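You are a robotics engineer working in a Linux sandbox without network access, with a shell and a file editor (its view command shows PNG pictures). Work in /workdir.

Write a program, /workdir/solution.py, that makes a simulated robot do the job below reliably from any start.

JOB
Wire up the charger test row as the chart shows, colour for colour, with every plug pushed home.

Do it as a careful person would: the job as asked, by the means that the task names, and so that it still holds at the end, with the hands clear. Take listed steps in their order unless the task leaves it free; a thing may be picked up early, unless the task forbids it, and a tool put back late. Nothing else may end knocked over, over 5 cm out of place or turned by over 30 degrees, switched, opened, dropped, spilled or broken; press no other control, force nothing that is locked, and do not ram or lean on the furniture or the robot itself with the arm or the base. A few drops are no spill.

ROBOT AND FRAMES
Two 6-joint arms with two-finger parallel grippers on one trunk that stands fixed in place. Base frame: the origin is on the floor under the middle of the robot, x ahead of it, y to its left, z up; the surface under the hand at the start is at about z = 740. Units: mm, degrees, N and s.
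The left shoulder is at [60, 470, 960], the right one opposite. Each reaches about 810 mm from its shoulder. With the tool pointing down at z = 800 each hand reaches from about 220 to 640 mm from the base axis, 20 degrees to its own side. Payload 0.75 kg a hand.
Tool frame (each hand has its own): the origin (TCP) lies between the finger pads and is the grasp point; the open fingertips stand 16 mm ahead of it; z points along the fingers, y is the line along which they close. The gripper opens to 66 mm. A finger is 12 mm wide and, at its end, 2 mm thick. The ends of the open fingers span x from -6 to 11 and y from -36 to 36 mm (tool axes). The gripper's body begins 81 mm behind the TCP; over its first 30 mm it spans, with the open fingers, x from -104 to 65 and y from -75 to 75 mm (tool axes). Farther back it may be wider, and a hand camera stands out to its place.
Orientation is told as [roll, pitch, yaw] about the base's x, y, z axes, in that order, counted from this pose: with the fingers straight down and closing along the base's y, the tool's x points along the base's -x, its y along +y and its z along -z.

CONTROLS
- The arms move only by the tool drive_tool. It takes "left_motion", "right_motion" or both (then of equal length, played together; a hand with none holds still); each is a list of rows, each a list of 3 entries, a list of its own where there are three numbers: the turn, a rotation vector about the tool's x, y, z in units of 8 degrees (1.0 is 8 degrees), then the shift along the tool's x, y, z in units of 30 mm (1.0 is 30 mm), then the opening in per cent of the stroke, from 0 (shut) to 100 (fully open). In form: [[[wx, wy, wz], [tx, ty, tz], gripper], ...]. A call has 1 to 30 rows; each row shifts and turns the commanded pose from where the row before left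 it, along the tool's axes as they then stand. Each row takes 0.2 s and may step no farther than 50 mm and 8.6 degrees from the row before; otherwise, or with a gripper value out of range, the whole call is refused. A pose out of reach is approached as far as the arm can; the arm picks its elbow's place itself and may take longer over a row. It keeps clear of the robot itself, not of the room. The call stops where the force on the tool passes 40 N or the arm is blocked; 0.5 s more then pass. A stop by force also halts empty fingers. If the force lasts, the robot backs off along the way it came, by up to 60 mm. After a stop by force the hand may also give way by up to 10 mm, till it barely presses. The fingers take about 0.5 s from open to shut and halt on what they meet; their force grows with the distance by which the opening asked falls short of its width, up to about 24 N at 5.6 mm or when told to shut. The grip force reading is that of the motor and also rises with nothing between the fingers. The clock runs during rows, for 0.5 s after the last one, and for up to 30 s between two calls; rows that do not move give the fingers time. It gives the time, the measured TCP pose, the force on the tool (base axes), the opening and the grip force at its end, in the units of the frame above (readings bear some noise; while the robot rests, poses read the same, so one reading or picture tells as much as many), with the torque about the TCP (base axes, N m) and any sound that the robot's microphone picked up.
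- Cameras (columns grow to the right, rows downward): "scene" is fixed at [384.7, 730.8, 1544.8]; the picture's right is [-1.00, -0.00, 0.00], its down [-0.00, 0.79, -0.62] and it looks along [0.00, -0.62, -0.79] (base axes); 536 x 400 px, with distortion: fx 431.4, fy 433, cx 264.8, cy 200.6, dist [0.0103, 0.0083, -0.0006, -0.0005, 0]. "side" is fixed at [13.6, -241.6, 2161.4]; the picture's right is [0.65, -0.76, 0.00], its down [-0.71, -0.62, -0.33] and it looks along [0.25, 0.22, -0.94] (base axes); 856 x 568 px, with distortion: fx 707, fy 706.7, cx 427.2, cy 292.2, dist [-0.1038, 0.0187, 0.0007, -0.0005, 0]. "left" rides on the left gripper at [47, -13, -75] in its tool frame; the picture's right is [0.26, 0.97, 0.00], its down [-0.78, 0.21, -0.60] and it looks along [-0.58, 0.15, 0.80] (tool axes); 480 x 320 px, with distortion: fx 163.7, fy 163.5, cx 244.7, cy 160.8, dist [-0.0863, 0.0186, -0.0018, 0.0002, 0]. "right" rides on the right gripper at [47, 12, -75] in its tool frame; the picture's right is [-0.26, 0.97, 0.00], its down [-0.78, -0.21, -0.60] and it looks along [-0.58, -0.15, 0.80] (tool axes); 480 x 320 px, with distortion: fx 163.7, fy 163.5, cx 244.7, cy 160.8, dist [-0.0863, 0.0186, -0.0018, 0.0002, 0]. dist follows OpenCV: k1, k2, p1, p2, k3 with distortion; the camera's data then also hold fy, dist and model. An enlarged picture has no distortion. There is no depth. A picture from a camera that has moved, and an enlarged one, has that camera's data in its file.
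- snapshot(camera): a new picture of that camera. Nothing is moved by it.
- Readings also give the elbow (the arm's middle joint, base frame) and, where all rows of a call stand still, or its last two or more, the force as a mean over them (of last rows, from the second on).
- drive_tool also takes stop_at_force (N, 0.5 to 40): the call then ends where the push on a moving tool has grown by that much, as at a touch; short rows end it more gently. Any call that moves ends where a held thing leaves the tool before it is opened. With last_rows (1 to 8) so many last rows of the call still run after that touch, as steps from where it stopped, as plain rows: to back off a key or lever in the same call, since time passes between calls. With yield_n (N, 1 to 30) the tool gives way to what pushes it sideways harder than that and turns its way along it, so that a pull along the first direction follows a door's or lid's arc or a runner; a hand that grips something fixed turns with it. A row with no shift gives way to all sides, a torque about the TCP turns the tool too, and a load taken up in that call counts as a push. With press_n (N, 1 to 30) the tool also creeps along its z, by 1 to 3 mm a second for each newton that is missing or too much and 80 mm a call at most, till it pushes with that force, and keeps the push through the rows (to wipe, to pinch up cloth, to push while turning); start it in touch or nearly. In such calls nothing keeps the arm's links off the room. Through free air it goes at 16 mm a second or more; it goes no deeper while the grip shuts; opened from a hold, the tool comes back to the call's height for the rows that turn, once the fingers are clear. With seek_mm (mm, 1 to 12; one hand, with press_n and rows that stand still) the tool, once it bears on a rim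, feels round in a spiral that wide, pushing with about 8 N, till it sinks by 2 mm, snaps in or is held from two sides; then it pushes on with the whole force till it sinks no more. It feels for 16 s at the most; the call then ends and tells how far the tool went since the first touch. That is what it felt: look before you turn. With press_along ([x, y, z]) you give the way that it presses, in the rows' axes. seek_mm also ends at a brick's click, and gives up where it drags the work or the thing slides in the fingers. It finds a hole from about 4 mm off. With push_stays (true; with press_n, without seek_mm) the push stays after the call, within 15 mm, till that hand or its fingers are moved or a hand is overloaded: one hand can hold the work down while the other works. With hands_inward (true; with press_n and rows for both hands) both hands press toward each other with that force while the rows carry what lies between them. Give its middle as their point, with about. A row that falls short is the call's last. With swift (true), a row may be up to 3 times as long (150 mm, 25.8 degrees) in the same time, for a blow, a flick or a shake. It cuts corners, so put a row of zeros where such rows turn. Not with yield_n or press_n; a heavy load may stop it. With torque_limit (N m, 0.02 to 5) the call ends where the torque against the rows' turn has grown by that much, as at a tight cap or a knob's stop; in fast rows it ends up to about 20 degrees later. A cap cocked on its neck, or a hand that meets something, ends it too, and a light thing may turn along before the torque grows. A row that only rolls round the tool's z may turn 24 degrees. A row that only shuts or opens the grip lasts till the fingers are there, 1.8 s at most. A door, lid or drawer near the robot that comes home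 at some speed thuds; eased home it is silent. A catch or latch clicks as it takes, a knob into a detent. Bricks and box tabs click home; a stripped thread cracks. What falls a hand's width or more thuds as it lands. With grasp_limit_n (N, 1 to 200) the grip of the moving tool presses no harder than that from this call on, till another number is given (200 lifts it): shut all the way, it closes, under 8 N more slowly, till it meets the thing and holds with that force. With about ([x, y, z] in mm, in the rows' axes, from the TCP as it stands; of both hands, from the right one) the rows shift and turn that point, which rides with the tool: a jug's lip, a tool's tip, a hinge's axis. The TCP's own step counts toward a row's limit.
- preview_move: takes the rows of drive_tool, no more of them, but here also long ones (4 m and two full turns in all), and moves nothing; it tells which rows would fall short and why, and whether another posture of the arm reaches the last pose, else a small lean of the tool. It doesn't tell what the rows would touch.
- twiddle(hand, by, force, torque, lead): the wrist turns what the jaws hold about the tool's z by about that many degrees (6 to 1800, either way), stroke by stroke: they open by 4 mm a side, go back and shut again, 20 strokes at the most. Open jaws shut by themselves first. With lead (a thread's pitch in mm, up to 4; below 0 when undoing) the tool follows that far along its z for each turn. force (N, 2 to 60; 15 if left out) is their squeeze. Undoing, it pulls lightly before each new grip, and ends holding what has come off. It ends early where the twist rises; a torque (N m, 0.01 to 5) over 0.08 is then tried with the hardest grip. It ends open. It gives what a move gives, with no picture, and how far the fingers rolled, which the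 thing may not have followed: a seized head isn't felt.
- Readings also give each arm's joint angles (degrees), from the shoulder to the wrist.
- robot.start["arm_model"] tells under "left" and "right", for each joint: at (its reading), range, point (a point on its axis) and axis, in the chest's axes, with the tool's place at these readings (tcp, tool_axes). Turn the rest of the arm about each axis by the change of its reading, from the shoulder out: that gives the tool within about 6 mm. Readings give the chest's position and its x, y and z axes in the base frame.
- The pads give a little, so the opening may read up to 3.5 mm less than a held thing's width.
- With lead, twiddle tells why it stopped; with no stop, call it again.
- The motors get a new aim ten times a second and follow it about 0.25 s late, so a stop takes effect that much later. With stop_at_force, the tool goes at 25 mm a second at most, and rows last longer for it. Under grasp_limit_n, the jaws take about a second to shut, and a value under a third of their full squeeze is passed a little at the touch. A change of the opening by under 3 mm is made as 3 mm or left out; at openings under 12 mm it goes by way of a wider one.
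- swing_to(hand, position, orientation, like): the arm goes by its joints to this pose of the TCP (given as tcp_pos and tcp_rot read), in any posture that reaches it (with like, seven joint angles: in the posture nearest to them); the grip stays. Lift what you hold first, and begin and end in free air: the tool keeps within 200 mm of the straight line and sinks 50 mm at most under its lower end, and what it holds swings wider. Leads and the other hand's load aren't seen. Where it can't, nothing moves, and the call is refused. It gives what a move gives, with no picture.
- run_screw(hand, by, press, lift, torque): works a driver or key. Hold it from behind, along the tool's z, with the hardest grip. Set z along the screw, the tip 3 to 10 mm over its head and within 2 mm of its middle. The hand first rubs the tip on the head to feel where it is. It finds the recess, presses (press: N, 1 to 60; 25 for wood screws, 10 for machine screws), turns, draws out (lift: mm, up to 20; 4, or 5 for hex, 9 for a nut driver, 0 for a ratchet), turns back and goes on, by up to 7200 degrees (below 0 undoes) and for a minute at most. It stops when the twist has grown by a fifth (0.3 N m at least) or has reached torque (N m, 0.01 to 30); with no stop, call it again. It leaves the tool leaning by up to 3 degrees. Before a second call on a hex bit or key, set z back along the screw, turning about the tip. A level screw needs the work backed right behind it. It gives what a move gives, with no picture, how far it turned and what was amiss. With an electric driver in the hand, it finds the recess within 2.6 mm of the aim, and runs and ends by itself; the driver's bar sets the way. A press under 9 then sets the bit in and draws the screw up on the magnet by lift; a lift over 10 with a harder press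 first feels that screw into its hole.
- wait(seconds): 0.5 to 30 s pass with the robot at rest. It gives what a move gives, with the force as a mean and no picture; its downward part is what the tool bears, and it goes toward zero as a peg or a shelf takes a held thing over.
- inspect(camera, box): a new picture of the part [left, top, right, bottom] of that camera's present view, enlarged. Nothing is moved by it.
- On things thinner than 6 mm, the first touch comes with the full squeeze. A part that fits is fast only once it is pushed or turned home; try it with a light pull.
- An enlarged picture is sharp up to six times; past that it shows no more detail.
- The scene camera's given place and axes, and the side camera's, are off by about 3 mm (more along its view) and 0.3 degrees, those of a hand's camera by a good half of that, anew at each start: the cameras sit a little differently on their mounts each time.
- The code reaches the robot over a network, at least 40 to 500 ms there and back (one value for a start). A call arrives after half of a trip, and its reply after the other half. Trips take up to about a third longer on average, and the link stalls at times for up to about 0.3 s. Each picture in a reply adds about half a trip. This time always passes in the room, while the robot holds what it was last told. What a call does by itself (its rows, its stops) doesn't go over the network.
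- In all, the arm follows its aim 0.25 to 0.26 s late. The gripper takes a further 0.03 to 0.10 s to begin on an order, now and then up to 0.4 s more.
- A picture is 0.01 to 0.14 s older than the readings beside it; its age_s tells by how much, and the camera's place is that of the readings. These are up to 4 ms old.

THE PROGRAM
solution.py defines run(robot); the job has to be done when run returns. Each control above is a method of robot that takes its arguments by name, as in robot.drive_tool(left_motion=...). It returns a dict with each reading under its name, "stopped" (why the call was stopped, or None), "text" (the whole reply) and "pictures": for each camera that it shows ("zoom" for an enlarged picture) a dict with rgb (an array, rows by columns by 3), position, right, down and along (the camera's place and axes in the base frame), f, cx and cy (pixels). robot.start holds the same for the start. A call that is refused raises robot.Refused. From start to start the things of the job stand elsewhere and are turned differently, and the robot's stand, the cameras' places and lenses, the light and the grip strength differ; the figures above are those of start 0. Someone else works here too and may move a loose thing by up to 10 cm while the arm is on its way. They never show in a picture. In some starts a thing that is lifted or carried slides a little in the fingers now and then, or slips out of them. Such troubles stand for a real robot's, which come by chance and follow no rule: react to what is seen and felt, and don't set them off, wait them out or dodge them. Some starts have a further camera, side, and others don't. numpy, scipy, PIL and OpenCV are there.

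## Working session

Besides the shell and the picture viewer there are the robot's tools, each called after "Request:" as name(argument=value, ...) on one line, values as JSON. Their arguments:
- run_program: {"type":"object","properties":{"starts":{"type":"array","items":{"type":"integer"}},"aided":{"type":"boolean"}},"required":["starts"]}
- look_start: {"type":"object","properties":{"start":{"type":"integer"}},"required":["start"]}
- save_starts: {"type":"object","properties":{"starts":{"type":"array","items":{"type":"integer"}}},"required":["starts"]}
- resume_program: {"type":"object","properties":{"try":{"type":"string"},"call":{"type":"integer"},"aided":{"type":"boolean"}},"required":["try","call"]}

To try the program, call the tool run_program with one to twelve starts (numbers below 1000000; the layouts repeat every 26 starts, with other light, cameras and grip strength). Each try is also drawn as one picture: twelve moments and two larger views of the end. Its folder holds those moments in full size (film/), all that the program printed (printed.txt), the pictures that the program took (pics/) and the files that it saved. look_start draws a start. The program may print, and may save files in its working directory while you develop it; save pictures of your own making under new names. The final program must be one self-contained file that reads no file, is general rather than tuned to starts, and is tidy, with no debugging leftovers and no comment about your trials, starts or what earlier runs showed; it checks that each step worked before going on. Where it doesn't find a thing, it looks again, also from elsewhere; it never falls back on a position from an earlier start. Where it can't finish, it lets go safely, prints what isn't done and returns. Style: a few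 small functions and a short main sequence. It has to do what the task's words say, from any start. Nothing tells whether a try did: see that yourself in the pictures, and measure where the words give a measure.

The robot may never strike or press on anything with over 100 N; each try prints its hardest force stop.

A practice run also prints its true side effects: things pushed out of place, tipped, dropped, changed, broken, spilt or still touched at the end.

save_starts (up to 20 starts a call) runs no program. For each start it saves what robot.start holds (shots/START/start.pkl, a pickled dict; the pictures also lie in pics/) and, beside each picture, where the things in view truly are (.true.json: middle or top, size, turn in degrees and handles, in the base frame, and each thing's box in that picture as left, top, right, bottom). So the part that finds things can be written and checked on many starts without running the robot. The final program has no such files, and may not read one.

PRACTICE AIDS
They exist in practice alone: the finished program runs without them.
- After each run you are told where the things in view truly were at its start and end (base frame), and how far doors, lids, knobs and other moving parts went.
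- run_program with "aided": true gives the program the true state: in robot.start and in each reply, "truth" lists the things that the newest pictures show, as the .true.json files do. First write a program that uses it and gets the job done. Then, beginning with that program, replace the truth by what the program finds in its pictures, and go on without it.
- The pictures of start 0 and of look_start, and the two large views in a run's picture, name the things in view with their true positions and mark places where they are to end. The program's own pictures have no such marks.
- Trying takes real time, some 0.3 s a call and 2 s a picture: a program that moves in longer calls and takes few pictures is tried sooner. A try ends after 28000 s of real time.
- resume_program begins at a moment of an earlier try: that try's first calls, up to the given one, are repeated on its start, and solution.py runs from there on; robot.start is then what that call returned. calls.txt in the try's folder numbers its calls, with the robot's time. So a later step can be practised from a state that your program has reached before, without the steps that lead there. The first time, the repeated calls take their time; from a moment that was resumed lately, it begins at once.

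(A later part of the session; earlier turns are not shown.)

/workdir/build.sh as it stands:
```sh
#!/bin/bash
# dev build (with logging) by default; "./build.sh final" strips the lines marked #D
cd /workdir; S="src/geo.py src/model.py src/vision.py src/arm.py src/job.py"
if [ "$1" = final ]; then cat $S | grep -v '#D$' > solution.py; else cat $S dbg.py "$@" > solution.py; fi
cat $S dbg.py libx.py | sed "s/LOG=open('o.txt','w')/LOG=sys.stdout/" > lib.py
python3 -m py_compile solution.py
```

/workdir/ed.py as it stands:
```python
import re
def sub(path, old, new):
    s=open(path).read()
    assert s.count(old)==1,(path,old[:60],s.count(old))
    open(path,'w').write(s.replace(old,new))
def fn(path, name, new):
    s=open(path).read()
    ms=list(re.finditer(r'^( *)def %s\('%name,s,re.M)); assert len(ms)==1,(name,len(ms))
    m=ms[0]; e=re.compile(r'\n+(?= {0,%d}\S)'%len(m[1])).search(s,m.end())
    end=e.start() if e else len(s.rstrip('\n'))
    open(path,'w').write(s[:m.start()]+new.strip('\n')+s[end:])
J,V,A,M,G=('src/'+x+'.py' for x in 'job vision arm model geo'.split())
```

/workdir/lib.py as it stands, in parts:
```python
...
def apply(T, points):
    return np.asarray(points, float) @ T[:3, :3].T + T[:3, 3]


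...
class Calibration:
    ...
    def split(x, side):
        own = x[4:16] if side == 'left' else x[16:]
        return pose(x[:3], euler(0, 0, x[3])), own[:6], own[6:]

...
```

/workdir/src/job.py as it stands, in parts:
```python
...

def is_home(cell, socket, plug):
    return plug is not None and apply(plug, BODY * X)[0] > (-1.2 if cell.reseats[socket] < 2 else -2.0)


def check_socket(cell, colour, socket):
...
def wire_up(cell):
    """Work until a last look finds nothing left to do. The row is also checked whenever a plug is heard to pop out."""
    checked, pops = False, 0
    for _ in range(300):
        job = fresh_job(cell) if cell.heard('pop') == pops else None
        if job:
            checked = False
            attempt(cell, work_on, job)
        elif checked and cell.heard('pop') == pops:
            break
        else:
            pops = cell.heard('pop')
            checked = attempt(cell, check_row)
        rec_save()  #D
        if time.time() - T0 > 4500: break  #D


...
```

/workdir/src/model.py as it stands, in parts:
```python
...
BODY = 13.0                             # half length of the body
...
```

View /workdir/m.png

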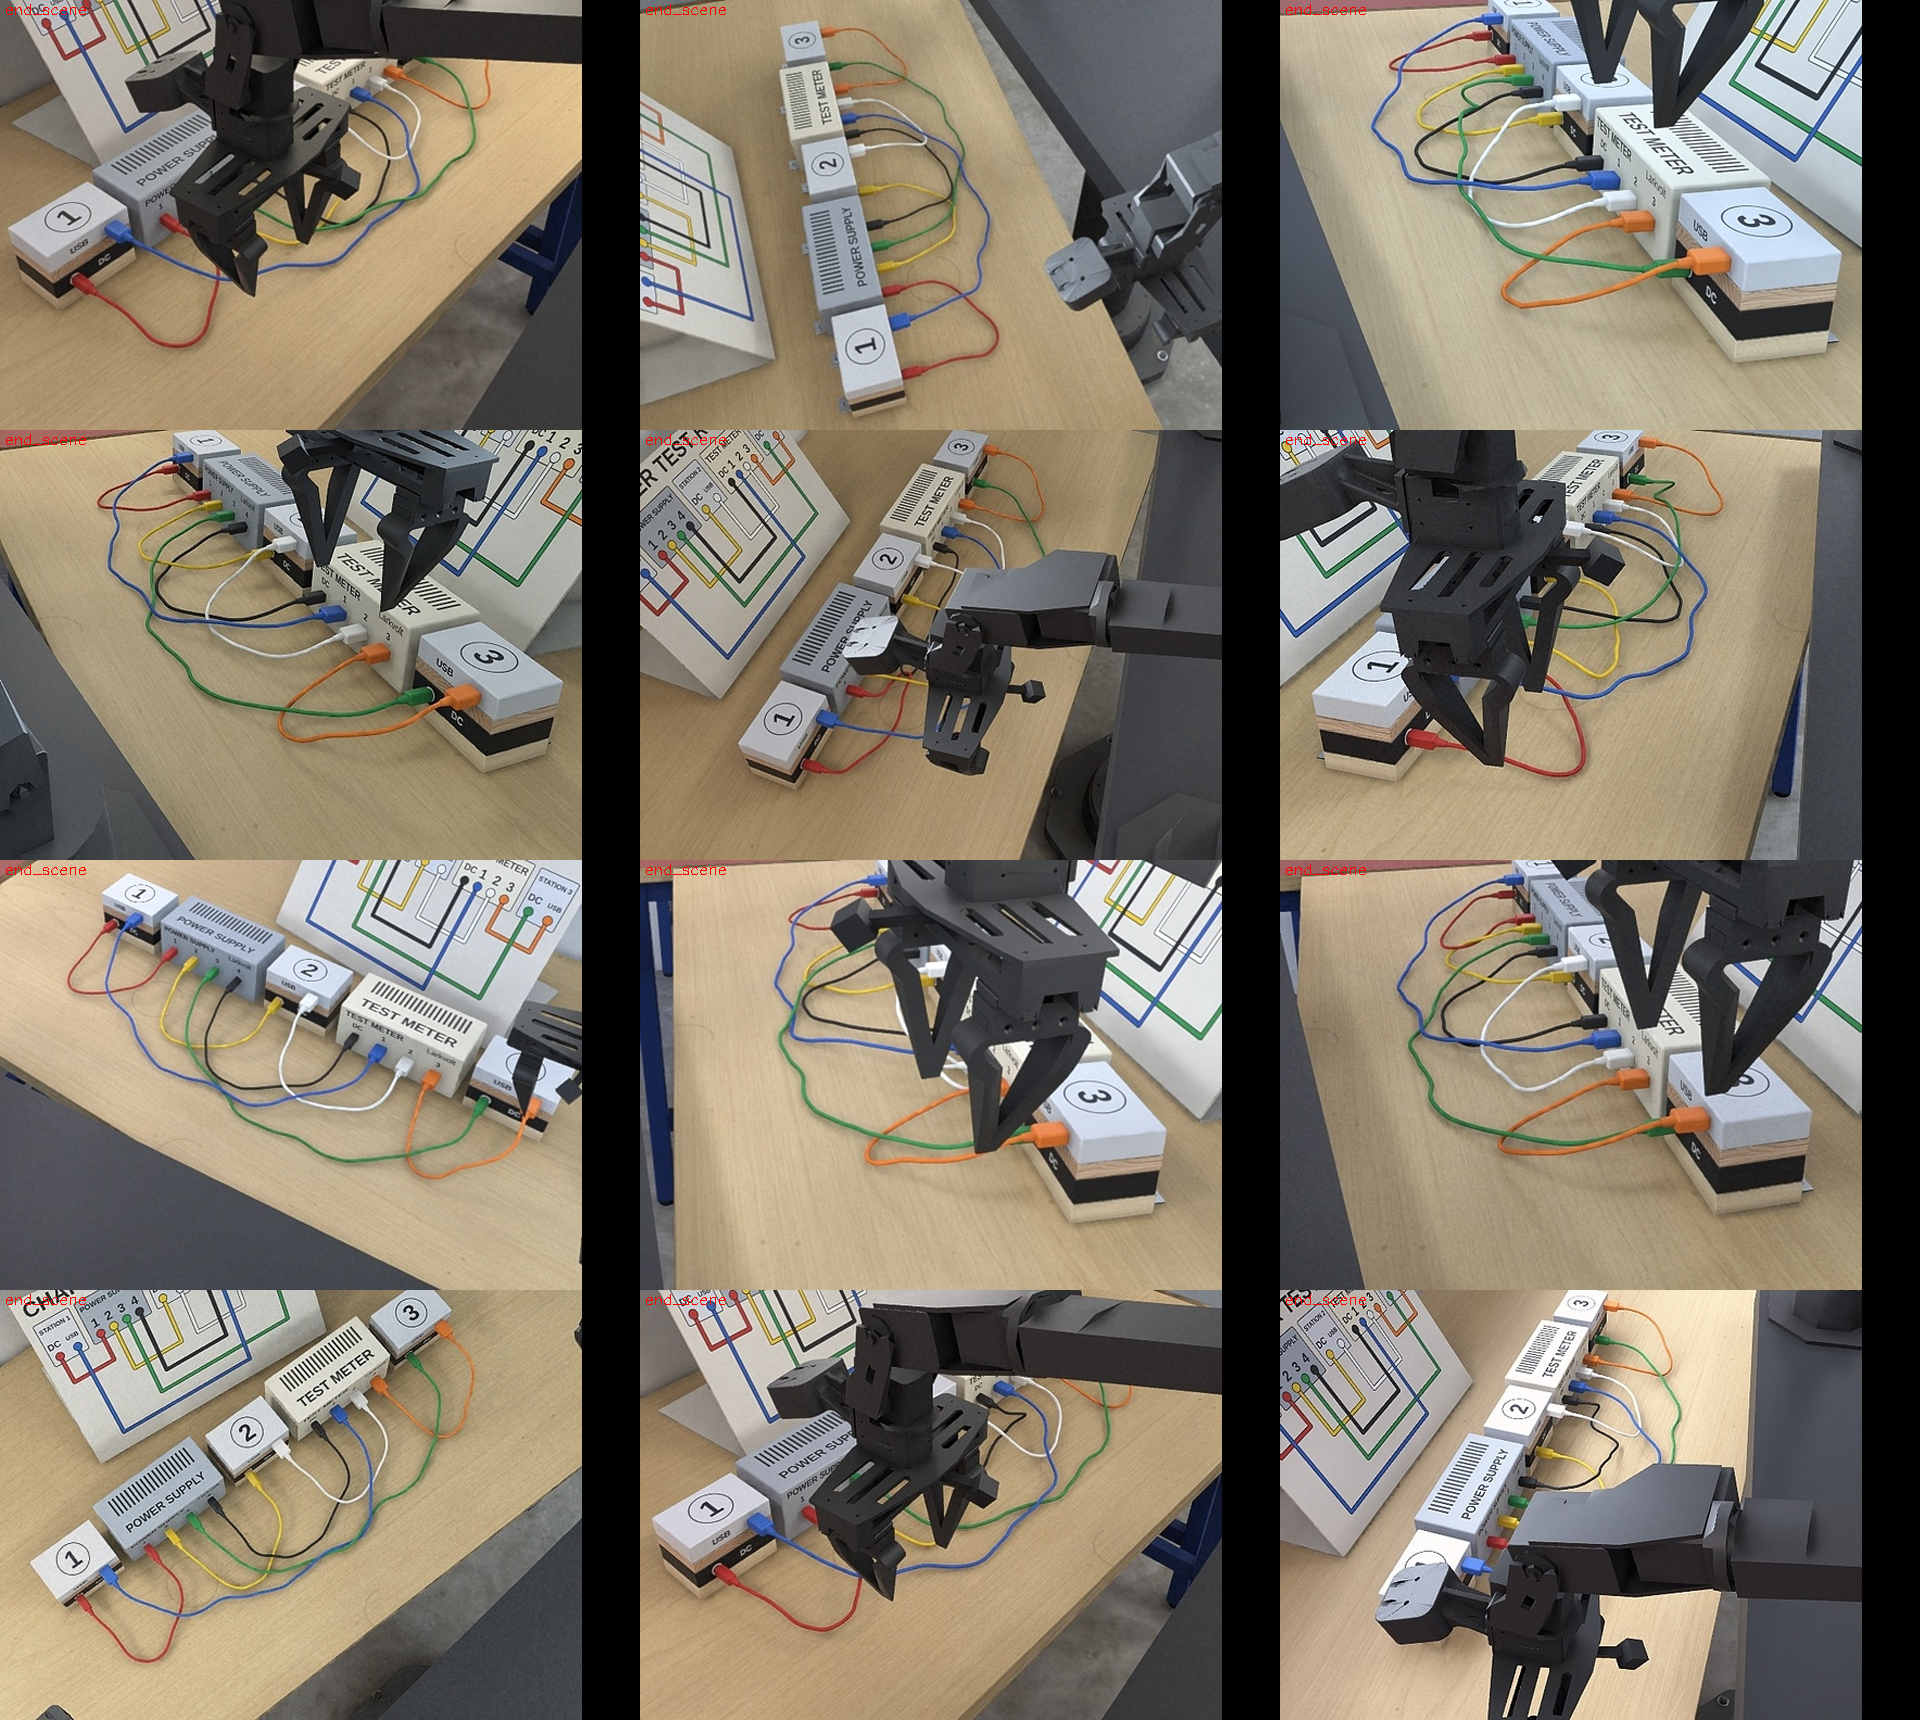

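```bash
cd /workdir && cat > g1.py <<'E'
import sys,re,glob,numpy as np,collections
H=collections.defaultdict(list)
for f in sorted(glob.glob(sys.argv[1]+'/o.txt')):
    h={}
    for l in open(f):
        m=re.match(r'CHECK (\w+) \(0.0, ([-\d.]+).*\) (\d+) ([\d.]+) \[(.*?)\] \[(.*?)\]',l)
        if m and int(m[3])>15 and float(m[4])>.45: h.setdefault((m[1],int(float(m[2]))),[]).append(float(m[5].split()[0]))
    for k,v in h.items(): H[k].append(v[0] if len(sys.argv)>2 else v[-1])
for k,v in H.items(): print(f'{k[0]:7}{k[1]:5}',' '.join('%5.1f'%x for x in v))
E
python3 g1.py 'runs/035*' first; awk '/^JOB red/{p=1} /^JOB [^r]/{p=0} p' runs/035_start48/o.txt | grep -E '^JOB|    p |HEARD|HOME|entered|STOP' | cut -c1-130; awk '/^JOB red/{p=1} /^JOB [^r]/{p=0} p' runs/035_start58/o.txt | grep -E '^JOB|    p |HEARD|HOME|entered|STOP' | cut -c1-130
```

```text
green   -292  -0.5  -0.3  -0.3  -0.4  -0.3  -0.5  -0.7  -0.4  -0.4   0.0  -0.3  -0.1
orange  -346   0.1   0.3   0.3   0.1   0.2  -0.0   0.5   0.3   0.2   0.2   0.2  -0.8
black    -99   0.4  -0.1  -0.2  -0.1  -0.4   0.1  -0.1  -0.7  -0.3  -0.0   0.3  -0.3
blue    -139   0.4   0.0   0.3  -0.1   0.5   0.1   0.2   0.3   0.1   0.1   0.1   0.2
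white   -179  -0.2  -0.7  -0.0  -0.2   0.1  -0.1   0.0  -0.4  -0.3  -0.0  -0.0  -0.1
orange  -219  -0.1   0.1   0.1   0.2   0.3  -0.0  -0.0   0.0   0.1   0.2  -0.1   0.2
yellow    27   0.3  -3.1   0.3  -0.3   0.3  -0.1   0.2   0.2  -0.2  -0.3   0.2  -0.0
white    -27   0.3   0.2   0.0  -0.4   0.2  -0.2  -0.3   0.2  -0.6   0.2   0.1  -0.1
red      219  -0.4  -0.3  -0.1   0.1  -0.4   0.2  -0.3   0.1  -1.5   0.3  -1.2  -1.4
yellow   179   0.2  -0.1   0.0  -0.3  -0.0   0.2  -0.2  -0.2  -0.6  -1.1  -0.0  -2.7
green    139   0.1  -0.4  -0.0   0.1  -0.4  -1.1  -0.5  -0.3  -0.4   0.1   0.2   0.1
black     99   0.5   0.0  -0.0   0.6   0.0   0.3   0.3  -0.1  -0.2   0.5   0.5   0.4
red      346   0.4  -0.3  -0.2  -0.1  -0.4   0.1   0.3  -0.0  -0.5   0.5  -1.0  -0.3
blue     292   0.2   0.2   0.4   0.3   0.3   0.2   0.2  -0.1   0.3   0.4  -0.3   0.6
JOB red (0.0, 219.5, 33.9) [-71.2 363.8   6. ] [ 0.  0. 90.] ('HOIST', 'left', '[-60.  163.4   6. ] [  0.   0. -90.]') try 0 t 83.
    p [6. 0. 0.] [ 5.37  0.41 -1.02] [-18.6   5.4   2. ] 10.8
  entered [ 5.37  0.41 -1.02]
    p [12.  0.  0.] [ 6.76  0.62 -1.2 ] [-28.9   8.5   2.5] 10.8
  HEARD snap left 193.2
    p [16.  0.  0.] [11.13  0.73 -0.89] [-28.8   6.8  -0.3] 10.8
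HOME red (0.0, 219.5, 33.9)
JOB red (0.0, 346.0, 29.9) False None try 0 t 200.9 call 93
JOB red (0.0, 346.0, 29.9) [-79.8 462.2   6. ] [ 0.  0. 60.] None try 0 t 207.2 call 97
    p [6. 0. 0.] [ 4.53  0.63 -0.62] [-15.7   0.3   3.5] 10.8
  entered [ 4.53  0.63 -0.62]
    p [12.  0.  0.] [ 6.05  0.49 -0.57] [-30.2   3.1   3.1] 10.8
  HEARD snap left 266.9
    p [16.  0.  0.] [ 9.55  0.46 -0.39] [-25.7   1.    0.5] 10.8
HOME red (0.0, 346.0, 29.9)
JOB red (0.0, 219.5, 33.9) [-111.8  180.8    6. ] [   0.    0. -130.] ('HOIST', 'left', '[-60.  163.4   6. ] [  0.   0. -90.]') tr
    p [6. 0. 0.] [ 3.82  0.27 -0.9 ] [-15.1  12.1   1.2] 10.8
  entered [ 3.82  0.27 -0.9 ]
    p [12.  0.  0.] [ 5.09  0.81 -0.84] [-21.6  14.8   1.7] 10.8
    p [16.  0.  0.] [ 7.25  0.68 -1.27] [-19.8  10.9   0.9] 10.8
  HEARD snap left 209.6
    p [20.  0.  0.] [11.    1.06 -1.16] [-21.    9.6  -2.4] 10.8
HOME red (0.0, 219.5, 33.9)
JOB red (0.0, 346.0, 29.9) False None try 0 t 215.5 call 102
JOB red (0.0, 346.0, 29.9) [-52.8 457.8   6. ] [ 0.  0. 60.] None try 0 t 221.8 call 106
    p [6. 0. 0.] [ 4.33  0.76 -0.78] [-10.6   3.    2.3] 10.8
  entered [ 4.33  0.76 -0.78]
    p [12.  0.  0.] [ 4.99  0.68 -0.61] [-21.2   8.5   0.3] 10.8
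    p [16.  0.  0.] [ 6.23  0.78 -0.66] [-22.9   8.5  -1.1] 10.8
  HEARD snap left 304.5
    p [20.  0.  0.] [11.8   0.93  0.59] [-17.2   5.5  -3.9] 10.8
HOME red (0.0, 346.0, 29.9)
JOB red (0.0, 219.5, 33.9) [-15.  219.7  32.3] [-0.1  0.6  2.5] None try 1 t 3778.7 call 1925
    p [12.  0.  0.] [11.54  2.3  -1.44] [-22.6  16.9   5.5] 10.8
    p [16.  0.  0.] [11.86  2.4  -1.44] [-23.   12.4   8.5] 10.8
STOP left stopped in row 2 (left hand): the force on the tool passed its limit at 40 N (the readings are from after the stop); the
STOP left stopped in row 4 (left hand): the force on the tool passed its limit at 40 N (the readings are from after the stop); the
    p [25.  0.  0.] [12.21  2.99 -0.89] [-31.4  11.2  -1.3] 10.8
    p [27.  0.  0.] [12.58  2.71 -1.47] [-23.2  -1.3   9.6] 10.8
STOP left stopped in row 2 (left hand): the force on the tool passed its limit at 40 N (the readings are from after the stop); the
STOP left stopped in row 4 (left hand): the force on the tool passed its limit at 40 N (the readings are from after the stop); the
STOP left stopped in row 6 (left hand): the force on the tool passed its limit at 40 N (the readings are from after the stop); the
STOP left stopped in row 5 (left hand): the force on the tool passed its limit at 40 N (the readings are from after the stop); the
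```

```bash
cd /workdir && grep -n 'held thing' runs/035*/o.txt | grep STOP | cut -c1-190; n=$(grep -n 'held thing' runs/035_start32/o.txt | head -1 | cut -d: -f1); sed -n $((n-16)),$((n+3))p runs/035_start32/o.txt | cut -c1-160; grep -c 'out of reach' runs/035*/o.txt; grep -h 'SETBACK' runs/035*/o.txt | cut -c1-70 | sort | uniq -c | sort -rn
```

```text
runs/035_start32/o.txt:1350:STOP left stopped in row 6 (left hand): the held thing left the tool; the commanded pose is now the measured one [-245.48  252.55   60.28]
  look [  -3.75 -192.75    6.  ] right
    [d347]
  look [-3.75 30.75  6.  ] right
    [d348]
  look [ -3.75 195.75   6.  ] left
    [d349]
JOB blue (0.0, 292.0, 68.0) [-246.8  275.8    6. ] [ 0.  0. 90.] None try 0 t 2662.0 call 1460
  sight blue [-246.2  273.4    3.9] [ 4.7  0.9 90.6] 54 0.96 merit 29.7 under -2.8
    [d350]
  plan stage left 0.64 (20, 12) lies 4.7 clutter 0 0
  sight blue [-246.4  273.9    4.8] [ 0.2  0.9 90. ] 53 1.0 merit 36.4 under -1.5
    [d351]
    l [-0.87 -0.86  7.95] [ 0.21 -0.55  0.57] [-5.4 10.3  4.9]
    l [-0.92 -0.77  2.76] [ 0.34 -0.32  1.  ] [-5.9  9.7  4.5]
    l [-0.3  -0.07  1.15] [0.35 0.04 0.55] [-8.9 13.9  7.4]
  lowered [-0.3  -0.07  1.15] [0.35 0.04 0.55]
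STOP left stopped in row 6 (left hand): the held thing left the tool; the commanded pose is now the measured one [-245.48  252.55   60.28]
  SETBACK outer stopped in row 6 (left hand): the held thing left the tool; the commanded pose is now the measured one
  look [-63.75 378.75   6.  ] left
    [d352]
runs/035_start22/o.txt:0
runs/035_start26/o.txt:0
runs/035_start28/o.txt:0
runs/035_start30/o.txt:0
runs/035_start31/o.txt:0
runs/035_start32/o.txt:0
runs/035_start34/o.txt:0
runs/035_start35/o.txt:0
runs/035_start36/o.txt:0
runs/035_start38/o.txt:0
runs/035_start48/o.txt:0
runs/035_start58/o.txt:0
      9   SETBACK outer another lead has come up with the plug
      5   SETBACK outer the hand is held back
      2   SETBACK outer the fingers have not got one cord
      2   SETBACK outer something is under the fingers
      1   SETBACK the plug has shifted in the fingers
      1   SETBACK the hand is held back
      1   SETBACK outer the plug is not as it was
      1   SETBACK outer the fingers are empty
      1   SETBACK outer stopped in row 6 (right hand): the force on the tool p
      1   SETBACK outer stopped in row 6 (left hand): the held thing left the 
```

```bash
cd /workdir && sed -n 60,200p src/geo.py; sed -n '1,/^class Bench/p' src/vision.py; for f in runs/03[1345]*/o.txt; do grep -c '^JOB' $f; done | sort -n | tail -8 | xargs
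```

```text
def lying(x, y, yaw, z=6.0):
    return pose([x, y, z], euler(0, 0, yaw))


def rolled(T, degrees):
    return T @ pose(axes=euler(degrees, 0, 0))


def heading(T):
    return np.degrees(np.arctan2(T[1, 0], T[0, 0]))


def roll_of(T):
    return np.degrees(np.arctan2(T[2, 1], T[2, 2]))


def distance(a, b):
    return np.linalg.norm(np.subtract(a, b))


def apart(places, point):
    """The level distances of places from a point."""
    return np.linalg.norm(places[..., :2] - point[:2], axis=-1)


def wrapped(degrees, period=360):
    return (degrees + period / 2) % period - period / 2


def spread(shift, degrees):
    """Covariance of a step from its standard deviations."""
    return np.diag(np.r_[shift * np.ones(3), np.radians(degrees) * np.ones(3)] ** 2)


def corners(low, high):
    return np.array(list(product(*zip(low, high))), float)


def crosses(origins, directions, low, high):
    """Which rays pass through a box."""
    t = np.stack([low - origins, high - origins]) / np.where(abs(directions) < 1e-9, 1e-9, directions)
    enter, leave = t.min(0).max(-1), t.max(0).min(-1)
    return (enter < leave) & (leave > 0)


def gap_to(points, low, high):
    """How far the nearest of the points is outside a box."""
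    return np.maximum(low - points, points - high).max(1).min(initial=np.inf)


class Chain:
    """Kinematics of one arm, with angles in degrees."""
    JOINTS = [0, 1, 3, 4, 5, 6]

    def __init__(self, start, side):
        model = start['arm_model'][side]
        chest = np.array(start['chest position'], float)
        self.limits = np.array(model['range'])[self.JOINTS]
        self.points = np.array(model['point'])[self.JOINTS] + chest
        self.axes = unit(np.array(model['axis'])[self.JOINTS])
        self.tool = pose(model['tcp'] + chest, Rotation.from_matrix(np.transpose(model['tool_axes'])).as_matrix())
        self.start = np.array(model['at'])[self.JOINTS]
        links = self.links(-self.start)
        self.points = np.array([apply(L, p) for L, p in zip(links, self.points)])
        self.axes = np.round([L[:3, :3] @ a for L, a in zip(links, self.axes)])
        self.tool = links[-1] @ self.tool
        self.signs = self.axes.sum(1)

    def links(self, q):
        T, out = np.eye(4), []
        for axis, point, angle in zip(self.axes, self.points, np.radians(q)):
            R = turn(axis * angle)
            T = T @ pose(point - R @ point, R)
            out.append(T)
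        return out

    def forward(self, q):
        return self.links(q)[-1] @ self.tool

    def slopes(self, q, point):
        """How a point of the tool moves with each joint, in mm a degree."""
        places = np.array([apply(self.forward(q + 0.01 * e), point) for e in np.eye(7, 6, -1)])
        return (places[1:] - places[0]).T / 0.01

    def shifted(self, q, shift, point=(0, 0, 0)):
        """Joint angles that shift a point of the tool while the wrist rests."""
        goal, q = apply(self.forward(q), point) + shift, q.copy()
        for _ in range(4):
            missing = goal - apply(self.forward(q), point)
            q[:3] += np.clip(np.linalg.solve(self.slopes(q, point)[:, :3], missing), -12, 12)
            q[2] = max(q[2], 18)
        return q

    def solve(self, T):
        """Elbow-up joint angles for a tool pose, or None if the arm is too short."""
        shoulder, elbow, wrist = self.points[[1, 2, 4]]
        hand = T @ inverse(self.tool)
        d = apply(hand, wrist) - shoulder
        upper, fore = elbow - shoulder, wrist - elbow
        a, b, c = (np.linalg.norm(v) for v in (upper, fore, d))
        if not abs(a - b) + 1 < c < a + b:
            return None
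        lean = np.arctan2(np.hypot(d[0], d[1]), d[2]) - np.arccos((a * a + c * c - b * b) / (2 * a * c))
        bend = np.pi - np.arccos((a * a + b * b - c * c) / (2 * a * b))
        q1, q2 = np.arctan2(d[1], d[0]), lean - np.arctan2(upper[0], upper[2])
        q3 = lean + bend - np.arctan2(fore[0], fore[2]) - q2
        W = (turn(q1 * Z) @ turn((q2 + q3) * Y)).T @ hand[:3, :3]
        return np.degrees([q1, q2, q3, np.arctan2(W[1, 2], W[0, 2]), np.arccos(np.clip(W[2, 2], -1, 1)),
                           np.arctan2(W[2, 1], -W[2, 0])]) * self.signs

    def allows(self, q):
        inside = np.all(q > self.limits[:, 0] + 1.5) and np.all(q < self.limits[:, 1] - 1.5)
        return inside and 22 < q[2] < 153 and q[4] > 10 and abs(q[3]) < 130

    def swing(self, start, end):
        """How far the joints turn the tool about the vertical between two postures, in radians."""
        poses = (self.forward(q) for q in np.linspace(start, end, 4))
        return np.diff(np.unwrap([np.arctan2(T[1, 1], T[0, 1]) for T in poses])).sum()

    def line(self, start, end, pace):
        """Joint angles along a straight line that turns the tool about the vertical the way the joints can."""
        A, B, swing = self.forward(start), self.forward(end), self.swing(start, end)
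        rest = between(A, pose(axes=turn(-swing * Z)) @ B)[3:]
        angle = np.degrees(np.hypot(swing, np.linalg.norm(rest)))
        count = int(max(distance(A[:3, 3], B[:3, 3]) / pace, angle / 7)) + 1
        qs = [start]
        for t in np.arange(1, count + 1) / count:
            axes = turn(t * swing * Z) @ A[:3, :3] @ turn(t * rest)
            q = end if t == 1 else self.solve(pose(A[:3, 3] + t * (B[:3, 3] - A[:3, 3]), axes))
            if q is not None and self.allows(q):
                qs += list(np.linspace(qs[-1], q, int(abs(q - qs[-1]).max() / 14) + 2)[1:])
        return qs[1:]


# ---------------------------------------------------------------- pictures

def sample(image, uv):
    flat = np.asarray(uv, np.float32).reshape(-1, uv.shape[-2], 2)
    values = cv2.remap(image, flat, None, cv2.INTER_LINEAR)
    return values.reshape(uv.shape[:-1] + image.shape[2:])


def tone_features(rgb):
    """Two log chromas and a down-weighted log brightness."""
    r, g, b = np.moveaxis(np.log(np.maximum(rgb, 0) + 12), -1, 0)
    return np.stack([r - g, b - g, 0.3 * (r + g + b) / 3], -1)


def tone_gaps(rgb, backdrop=()):
    """How far colours are from each lead's and, last, from the bare bench's or a backdrop's."""
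    features = tone_features(rgb)
    gaps = [np.linalg.norm(features - tone_features(TONES[name]), axis=-1)
            for name in (*LEADS, 'wood', 'shade', *backdrop)]
    return np.array(gaps[:len(LEADS)] + [np.min(gaps[len(LEADS):], axis=0)])


class View:
    """An undistorted picture, balanced on the bench's wood. pose is the camera's in the row's frame."""

    def __init__(self, picture, gains=1.0, balance=True):
        self.f, self.centre = picture['f'], np.array([picture['cx'], picture['cy']])
        axes = np.transpose([picture['right'], picture['down'], picture['along']])
        self.told = pose(picture['position'], Rotation.from_matrix(axes).as_matrix())
        self.pose = self.told
        rgb = cv2.GaussianBlur(np.asarray(picture['rgb'], np.float32), (0, 0), 0.6)
        self.gains = np.ones(3) * gains
        few = rgb[::4, ::4].reshape(-1, 3)
        for tolerance in (0.2, 0.08) if balance else ():
            gap = tone_features(few * self.gains) - tone_features(TONES['wood'])
            wood = (np.hypot(gap[:, 0], gap[:, 1]) < tolerance) & (abs(gap[:, 2]) < 0.18)
            if wood.mean() > 0.1:
                self.gains = TONES['wood'] / np.median(few[wood], axis=0)
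        self.rgb = (rgb * self.gains).astype(np.float32)
        self.clear = np.zeros(rgb.shape[:2], np.float32)
        self.clear[2:-2, 2:-2] = 1

    def pixels(self, points):
        """Where points given in the camera's axes show."""
        return self.f * points[..., :2] / np.maximum(points[..., 2:], 1) + self.centre

    def hide(self, points, margin=0):
        """Leave out the hull of points given in the camera's axes."""
        hull = cv2.convexHull(np.round(self.pixels(points)).astype(np.int32))
        cv2.fillConvexPoly(self.clear, hull, 0)
        if margin >= 1:
            cv2.polylines(self.clear, [hull], True, 0, int(2 * margin))

    def shows(self, uv):
        return sample(self.clear, uv) > 0.99

    def likeness(self, colour, backdrop=()):
        """For each pixel, 0 to 1: how much nearer it is to a lead's colour than to any other."""
        gaps = tone_gaps(self.rgb, backdrop)
        own, other = gaps[LEADS.index(colour)], np.delete(gaps, LEADS.index(colour), 0).min(0)
        return np.clip(0.5 + 1.5 * (other - own) / (other + own + 1e-6), 0, 1).astype(np.float32)

    def sheen(self, plug):
        """For each pixel, 0 to 1: how like it is to the top or the back of a plug, in the light that these have here.
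        The plug's pose is given in the camera's axes."""
        patches = [[(x, y, 6) for y in (-2, 0, 2)] for x in (-5, 0, 5)] + [[(-BODY, y, 1) for y in (-4.5, 0, 4.5)]]
        tones = tone_features(np.median(sample(self.rgb, self.pixels(apply(plug, patches))), axis=1))
        gaps = np.linalg.norm(tone_features(self.rgb)[..., None, :] - tones, axis=-1).min(-1)
        return np.clip(2 - gaps / 0.045, 0, 1).astype(np.float32)


Fit = namedtuple('Fit', 'pose covariance found share merit')


def lay_out(view, eye, outline):
    """An outline as a camera at eye sees it: its points in the camera's axes, pixels and normals."""
    points, tangents, across, weights, steps = outline(eye[:3, 3])
    local = apply(inverse(eye), points)
    uv = view.pixels(local)
    normals = unit(view.pixels(local + 0.1 * tangents @ eye[:3, :3]) - uv)[:, ::-1] * [1, -1]
    normals *= np.sign(((view.pixels(local + 0.1 * across @ eye[:3, :3]) - uv) * normals).sum(1))[:, None]
    return local, uv, normals, weights, steps


def edge_profiles(view, uv, normals, offsets, steps, likeness):
    """Edge strength along each normal: by the expected colour step, or by leaving a plug's colour."""
    def at(image, shift):
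        return sample(image, uv[:, None] + (offsets + shift)[None, :, None] * normals[:, None])

    change = (at(view.rgb, 0.8) - at(view.rgb, -0.8)) / (0.5 * (at(view.rgb, 2.5) + at(view.rgb, -2.5)) + 15)
    if likeness is None:
        strength = (change * steps[:, None]).sum(2) / (steps ** 2).sum(1)[:, None]
        return strength * (at(view.clear, 2) * at(view.clear, -2) > 0.99)
    strength = np.linalg.norm(change, axis=2) * np.clip(at(likeness, -2.5) - 0.8 * at(likeness, 2.5), 0, 1)
    return strength * (at(view.clear, -2) > 0.99)


def strongest(profiles, offsets):
    i = np.clip(profiles.argmax(1), 1, len(offsets) - 2)
    a, b, c = (profiles[np.arange(len(i)), i + k] for k in (-1, 0, 1))
    fraction = np.clip((a - c) / np.minimum(2 * (a - 2 * b + c), -1e-9), -0.5, 0.5)
    return offsets[i] + (offsets[1] - offsets[0]) * fraction, b * ((b >= a) & (b >= c) & (a > 0) & (c > 0))


def fit_edges(view, outline, guess, covariance, reaches, slack, likeness=None, start=None):
    """Move the camera's pose in a thing's frame until the thing's outline lies on the picture's edges.
    reaches are the search distances in pixels, slack is the model's error in mm."""
    eye, prior = guess if start is None else start, np.linalg.inv(covariance)
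    for reach in reaches:
        local, uv, normals, weights, steps = lay_out(view, eye, outline)
        seen = (local[:, 2] > 20) & view.shows(uv - 2 * normals) if len(uv) else np.zeros(0, bool)
        if seen.sum() < 8:
            return Fit(guess, covariance, 0, 0.0, -np.inf)
        local, uv, normals, weights = local[seen], uv[seen], normals[seen], weights[seen]
        offsets = np.arange(-reach - 0.5, reach + 0.6, 0.5)
        profiles = edge_profiles(view, uv, normals, offsets, None if steps is None else steps[seen], likeness)
        gaps, strength = strongest(profiles * np.exp(-0.2 * (offsets / reach) ** 2), offsets)
        noise = np.hypot(0.5, slack * view.f / local[:, 2])
        trust = weights * np.clip(strength / 0.2, 0, 1) ** 2 * (strength > 0.05) / noise ** 2
        sight = local / local[:, 2:]
        slope = np.c_[normals, -(normals * sight[:, :2]).sum(1)] * view.f / local[:, 2:]
        J = -np.c_[slope, np.cross(local, slope)]
        step, pull = np.zeros(6), prior @ between(eye, guess)
        for _ in range(6):
            w = trust / (1 + ((gaps - J @ step) / (reach / 4)) ** 2)
            information = J.T @ (J * w[:, None]) + prior
            step = np.linalg.solve(information, J.T @ (w * gaps) + pull)
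        eye = moved(eye, step)
    good = (strength > 0.05) & (abs(gaps - J @ step) < 0.6 + noise / 2)
    support = np.clip(strength / 0.15, 0, 1) / (1 + ((gaps - J @ step) / (0.5 + noise / 2)) ** 2)
    return Fit(eye, np.linalg.inv(information), int(good.sum()), float(good.mean()), float((support - 0.3).sum()))


def swing_search(view, eye, span):
    """The camera's pose, turned by up to span degrees, that lays most of the row's edges on the picture's."""
    local, uv, normals, weights, steps = lay_out(view, eye, row_outline)
    near = (local[:, 2] > 20) & np.all(abs(uv - view.centre) < 2 * view.f, axis=1)
    if near.sum() < 20:
        return eye
    local, normals, steps = local[near], normals[near], steps[near] / (steps[near] ** 2).sum(1)[:, None]
    grid = np.radians(np.linspace(-span, span, 2 * int(np.radians(span) * view.f / 2 + 1) + 1))
    turns = Rotation.from_rotvec(np.stack(np.meshgrid(grid, grid, grid[::2]), -1).reshape(-1, 3)).as_matrix()
    log = np.log(cv2.GaussianBlur(view.rgb, (0, 0), 1.0) + 15)
    clear = cv2.erode(view.clear, np.ones((5, 5)))[..., None]
    gradient = [cv2.Sobel(log, -1, *order) / 8 * clear for order in ((1, 0), (0, 1))]
    scores = []
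    for chunk in np.array_split(turns, len(turns) // 500 + 1):
        gx, gy = ((sample(g, view.pixels(local @ chunk)) * steps).sum(2) for g in gradient)
        along, aside = gx * normals[:, 0] + gy * normals[:, 1], gx * normals[:, 1] - gy * normals[:, 0]
        scores.append(np.clip(along - abs(aside), -0.02, 0.1).sum(1))
    return eye @ pose(axes=turns[np.concatenate(scores).argmax()])


def carried(covariance, T):
    """The covariance of steps in a frame's axes, told for the frame that lies at T in it."""
    R, (x, y, z) = T[:3, :3].T, T[:3, 3]
    A = np.block([[R, R @ np.array([[0, z, -y], [-z, 0, x], [y, -x, 0]])], [np.zeros((3, 3)), R]])
    return A @ covariance @ A.T


def fit_plug(view, colour, guesses, covariance, reach, likeness):
    """The best pose of a plug in the camera's frame, refined from guesses that each come with a handicap.
    covariance is in the plug's axes, reach in mm."""
    fits = []
    for guess, handicap in guesses:
        pixels = max(3.0, reach * view.f / guess[2, 3])
        fit = fit_edges(view, partial(plug_outline, colour=colour), inverse(guess), carried(covariance, inverse(guess)),
                        np.r_[pixels, np.geomspace(pixels, 2.5, 6), 2.5], 0.15, likeness)
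        step = between(guess, inverse(fit.pose))
        strayed = step @ np.linalg.solve(covariance, step) / 4
        fits.append(fit._replace(pose=inverse(fit.pose), merit=fit.merit - handicap - strayed))
    return max(fits, key=lambda fit: fit.merit)


def rides_on(view, plug, colour, other):
    """Whether another lead shows at a lifted plug, too thick to be lying on the bench and longer than a glint."""
    scale, half = view.f / plug[2, 3], half_size(colour) + [0, 4, 2]
    hull = cv2.convexHull(np.int32(view.pixels(apply(plug, corners(-half - 10 * X, half - 4 * X)))))
    near = cv2.fillConvexPoly(np.zeros(view.clear.shape, np.uint8), hull, 1)
    mask = np.uint8((tone_gaps(view.rgb).argmin(0) == LEADS.index(other)) & (view.clear > 0))
    disc = cv2.getStructuringElement(cv2.MORPH_ELLIPSE, (max(1, int(1.6 * CORD * scale)),) * 2)
    count, parts = cv2.connectedComponents(cv2.morphologyEx(mask, cv2.MORPH_OPEN, disc))
    inside, outside = (np.bincount(parts[near == k], minlength=count)[1:] / scale ** 2 for k in (1, 0))
    log('  rides', other, inside, outside)  #D
    return inside[outside > 5].sum() > 30


def underside(plug, colour):
    """The height of the lowest point of a plug's body."""
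    return plug[2, 3] - abs(plug[2, :3]) @ (half_size(colour) - 2) - 2


def resting_poses(plug, colour, eye):
    """The ways in which a plug may lie, rolled by its cord or propped up, that show at one place from an eye."""
    sight = (eye - plug[:3, 3]) / (eye - plug[:3, 3])[2]
    rolls = (0, 22, -22, 55, -55, 90) if colour in USB else (0, 18, -18, 45)
    for roll, (pitch, lift, back) in product(rolls, ((0, 0, 0), (0, 0, 6), (18, 1, 0), (-12, 3, 0), (5, 7, 0))):
        T = pose(plug[:3, 3] - back * plug[:3, 0], euler(roll, pitch, heading(plug)))
        yield pose((lift - underside(T, colour)) * sight) @ T, min(abs(roll), 30) / 15 + abs(pitch) / 12 + lift / 4


def grid(corner, axes, size, cell):
    """Points of a level grid: rows run against x and columns against y from a corner, in these axes."""
    down, across = np.meshgrid(*((np.arange(int(s / cell)) + 0.5) * cell for s in size), indexing='ij')
    return corner - down[..., None] * axes[:, 0] - across[..., None] * axes[:, 1]


def colours_at(view, points, margin=0):
    """The colours of points, and which of them show at least margin pixels clear of the fingers."""
    local = apply(inverse(view.pose), points)
    uv = view.pixels(local)
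    clear = view.clear.copy()
    clear[2:-2, 2:-2] = cv2.erode(clear[2:-2, 2:-2], np.ones((2 * margin + 1,) * 2))
    return sample(view.rgb, uv), (sample(clear, uv) > 0.99) & (local[..., 2] > 20)


def hidden(points, sight, row, obstacles):
    """Which points have the stand or an obstacle in their line of sight."""
    blocked = crosses(apply(row, points), sight @ row[:3, :3].T, STAND[0], STAND[1] + 4)
    near = points[:, 0] > -130
    for low, high in obstacles:
        blocked[near] |= crosses(points[near], sight[near], low - 1, high + 1)
    return blocked


def find_row(view, cell=2.5):
    """Match the boxes' pale tops and their print in a view whose pose is in the base frame."""
    x, y = np.meshgrid(100 - np.arange(cell / 2, 110, cell), 390 - np.arange(cell / 2, 780, cell), indexing='ij')
    tops, ink = np.zeros((2,) + x.shape, np.float32)
    for low, high in BOXES:
        tops[(x > low[0]) & (x < high[0]) & (y > low[1]) & (y < high[1])] = 1
    for middle in STATIONS:
        ink[(abs(np.hypot(y - middle, x - 35) - 24) < 0.7 * cell) | ((abs(y - middle) < 7) & (abs(x - 35) < 12))] = 1
    for middle in (SUPPLY, METER):
        ink[(abs(y - middle) < 70) & ((abs(x - 61) < 14) | (abs(x - 21) < 7))] = 1
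    best = (-1.0, None)
    for yaw in np.arange(-20, 20.1, 1.5):
        axes = euler(0, 0, yaw)
        corner = axes @ [850, 650, BENCH_HEIGHT + 79]
        rgb, seen = colours_at(view, grid(corner, axes, (550, 1300), cell))
        log = np.log(rgb + 8)
        pale = np.clip(log[..., 2] - log[..., 0], -0.45, -0.1) * seen - 0.45 * ~seen
        light = log.mean(2)
        dark = np.minimum(cv2.morphologyEx(light, cv2.MORPH_CLOSE, np.ones((7, 7))) - light, 0.6) * (pale > -0.3)
        score = sum(cv2.matchTemplate(np.float32(image), pattern, cv2.TM_CCOEFF_NORMED)
                    for image, pattern in ((pale, tops), (cv2.blur(np.float32(dark), (3, 3)), ink)))
        _, peak, _, (j, i) = cv2.minMaxLoc(score)
        if peak > best[0]:
            best = (peak, pose(corner - axes @ [i * cell + 100, j * cell + 390, 79], axes))
    return best


BARE = len(LEADS)


def colour_mixes():
    """Labels and colours, relative to the wood's, of the leads in light, shade and glare, and of their blurred rims."""
    mixes = [(BARE, np.full(3, light)) for light in (0.6, 0.8, 1.0, 1.1)]
    for label, colour in enumerate(LEADS):
        tone, least = TONES[colour], 0.7 if colour == 'black' else 0.4
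        for look in (tone, tone * (1 if colour == 'white' else 0.7), 0.75 * tone + 64):
            mixes += [(label if share > least else BARE, 1 + share * (look / TONES['wood'] - 1))
                      for share in (0.15, 0.33, 0.5, 0.65, 0.8, 1)]
    return (np.array(column) for column in zip(*mixes))


def lead_labels(rgb, seen):
    """Which lead, or BARE, each seen cell of a view from above shows."""
    ratio = rgb / TONES['wood']
    light = ratio.mean(2)
    wood = seen & (np.ptp(ratio, axis=2) < 0.2 * light) & (light > 0.45)
    light[~wood] = np.median(light[wood]) if wood.any() else 1
    level = cv2.medianBlur(np.uint8(np.minimum(100 * light, 255)), 21) / 100
    labels, mixes = colour_mixes()
    dimmed = np.eye(3) - 0.7 / 3
    return labels[cKDTree(mixes @ dimmed).query(ratio[seen] / level[seen, None] @ dimmed)[1]]


class Bench:
38 40 40 44 53 66 77 80
```

```bash
cd /workdir && cp -r src old/src_035 && cat > p36.py <<'E'
from ed import *
fn(J,'is_home','''def is_home(cell, socket, plug):
    """Whether a plug's body sits against its box. A gap that a firm push has not closed is less likely to be real."""
    return plug is not None and apply(plug, BODY * X)[0] > -0.9 - 0.5 * min(cell.reseats[socket], 2)
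''')
sub(J,"for _ in range(300):","for _ in range(160):")
E
python3 p36.py && ./build.sh && grep -n 'reseats' src/job.py
```

```text
80:        self.tugs, self.reseats = Counter(), Counter()
646:    return plug is not None and apply(plug, BODY * X)[0] > -0.9 - 0.5 * min(cell.reseats[socket], 2)
1015:        cell.reseats[socket] += not job.hoist
1016:        if way.kind and not job.hoist and cell.reseats[socket] % 3 and plug[0, 0] > 0.96:
```

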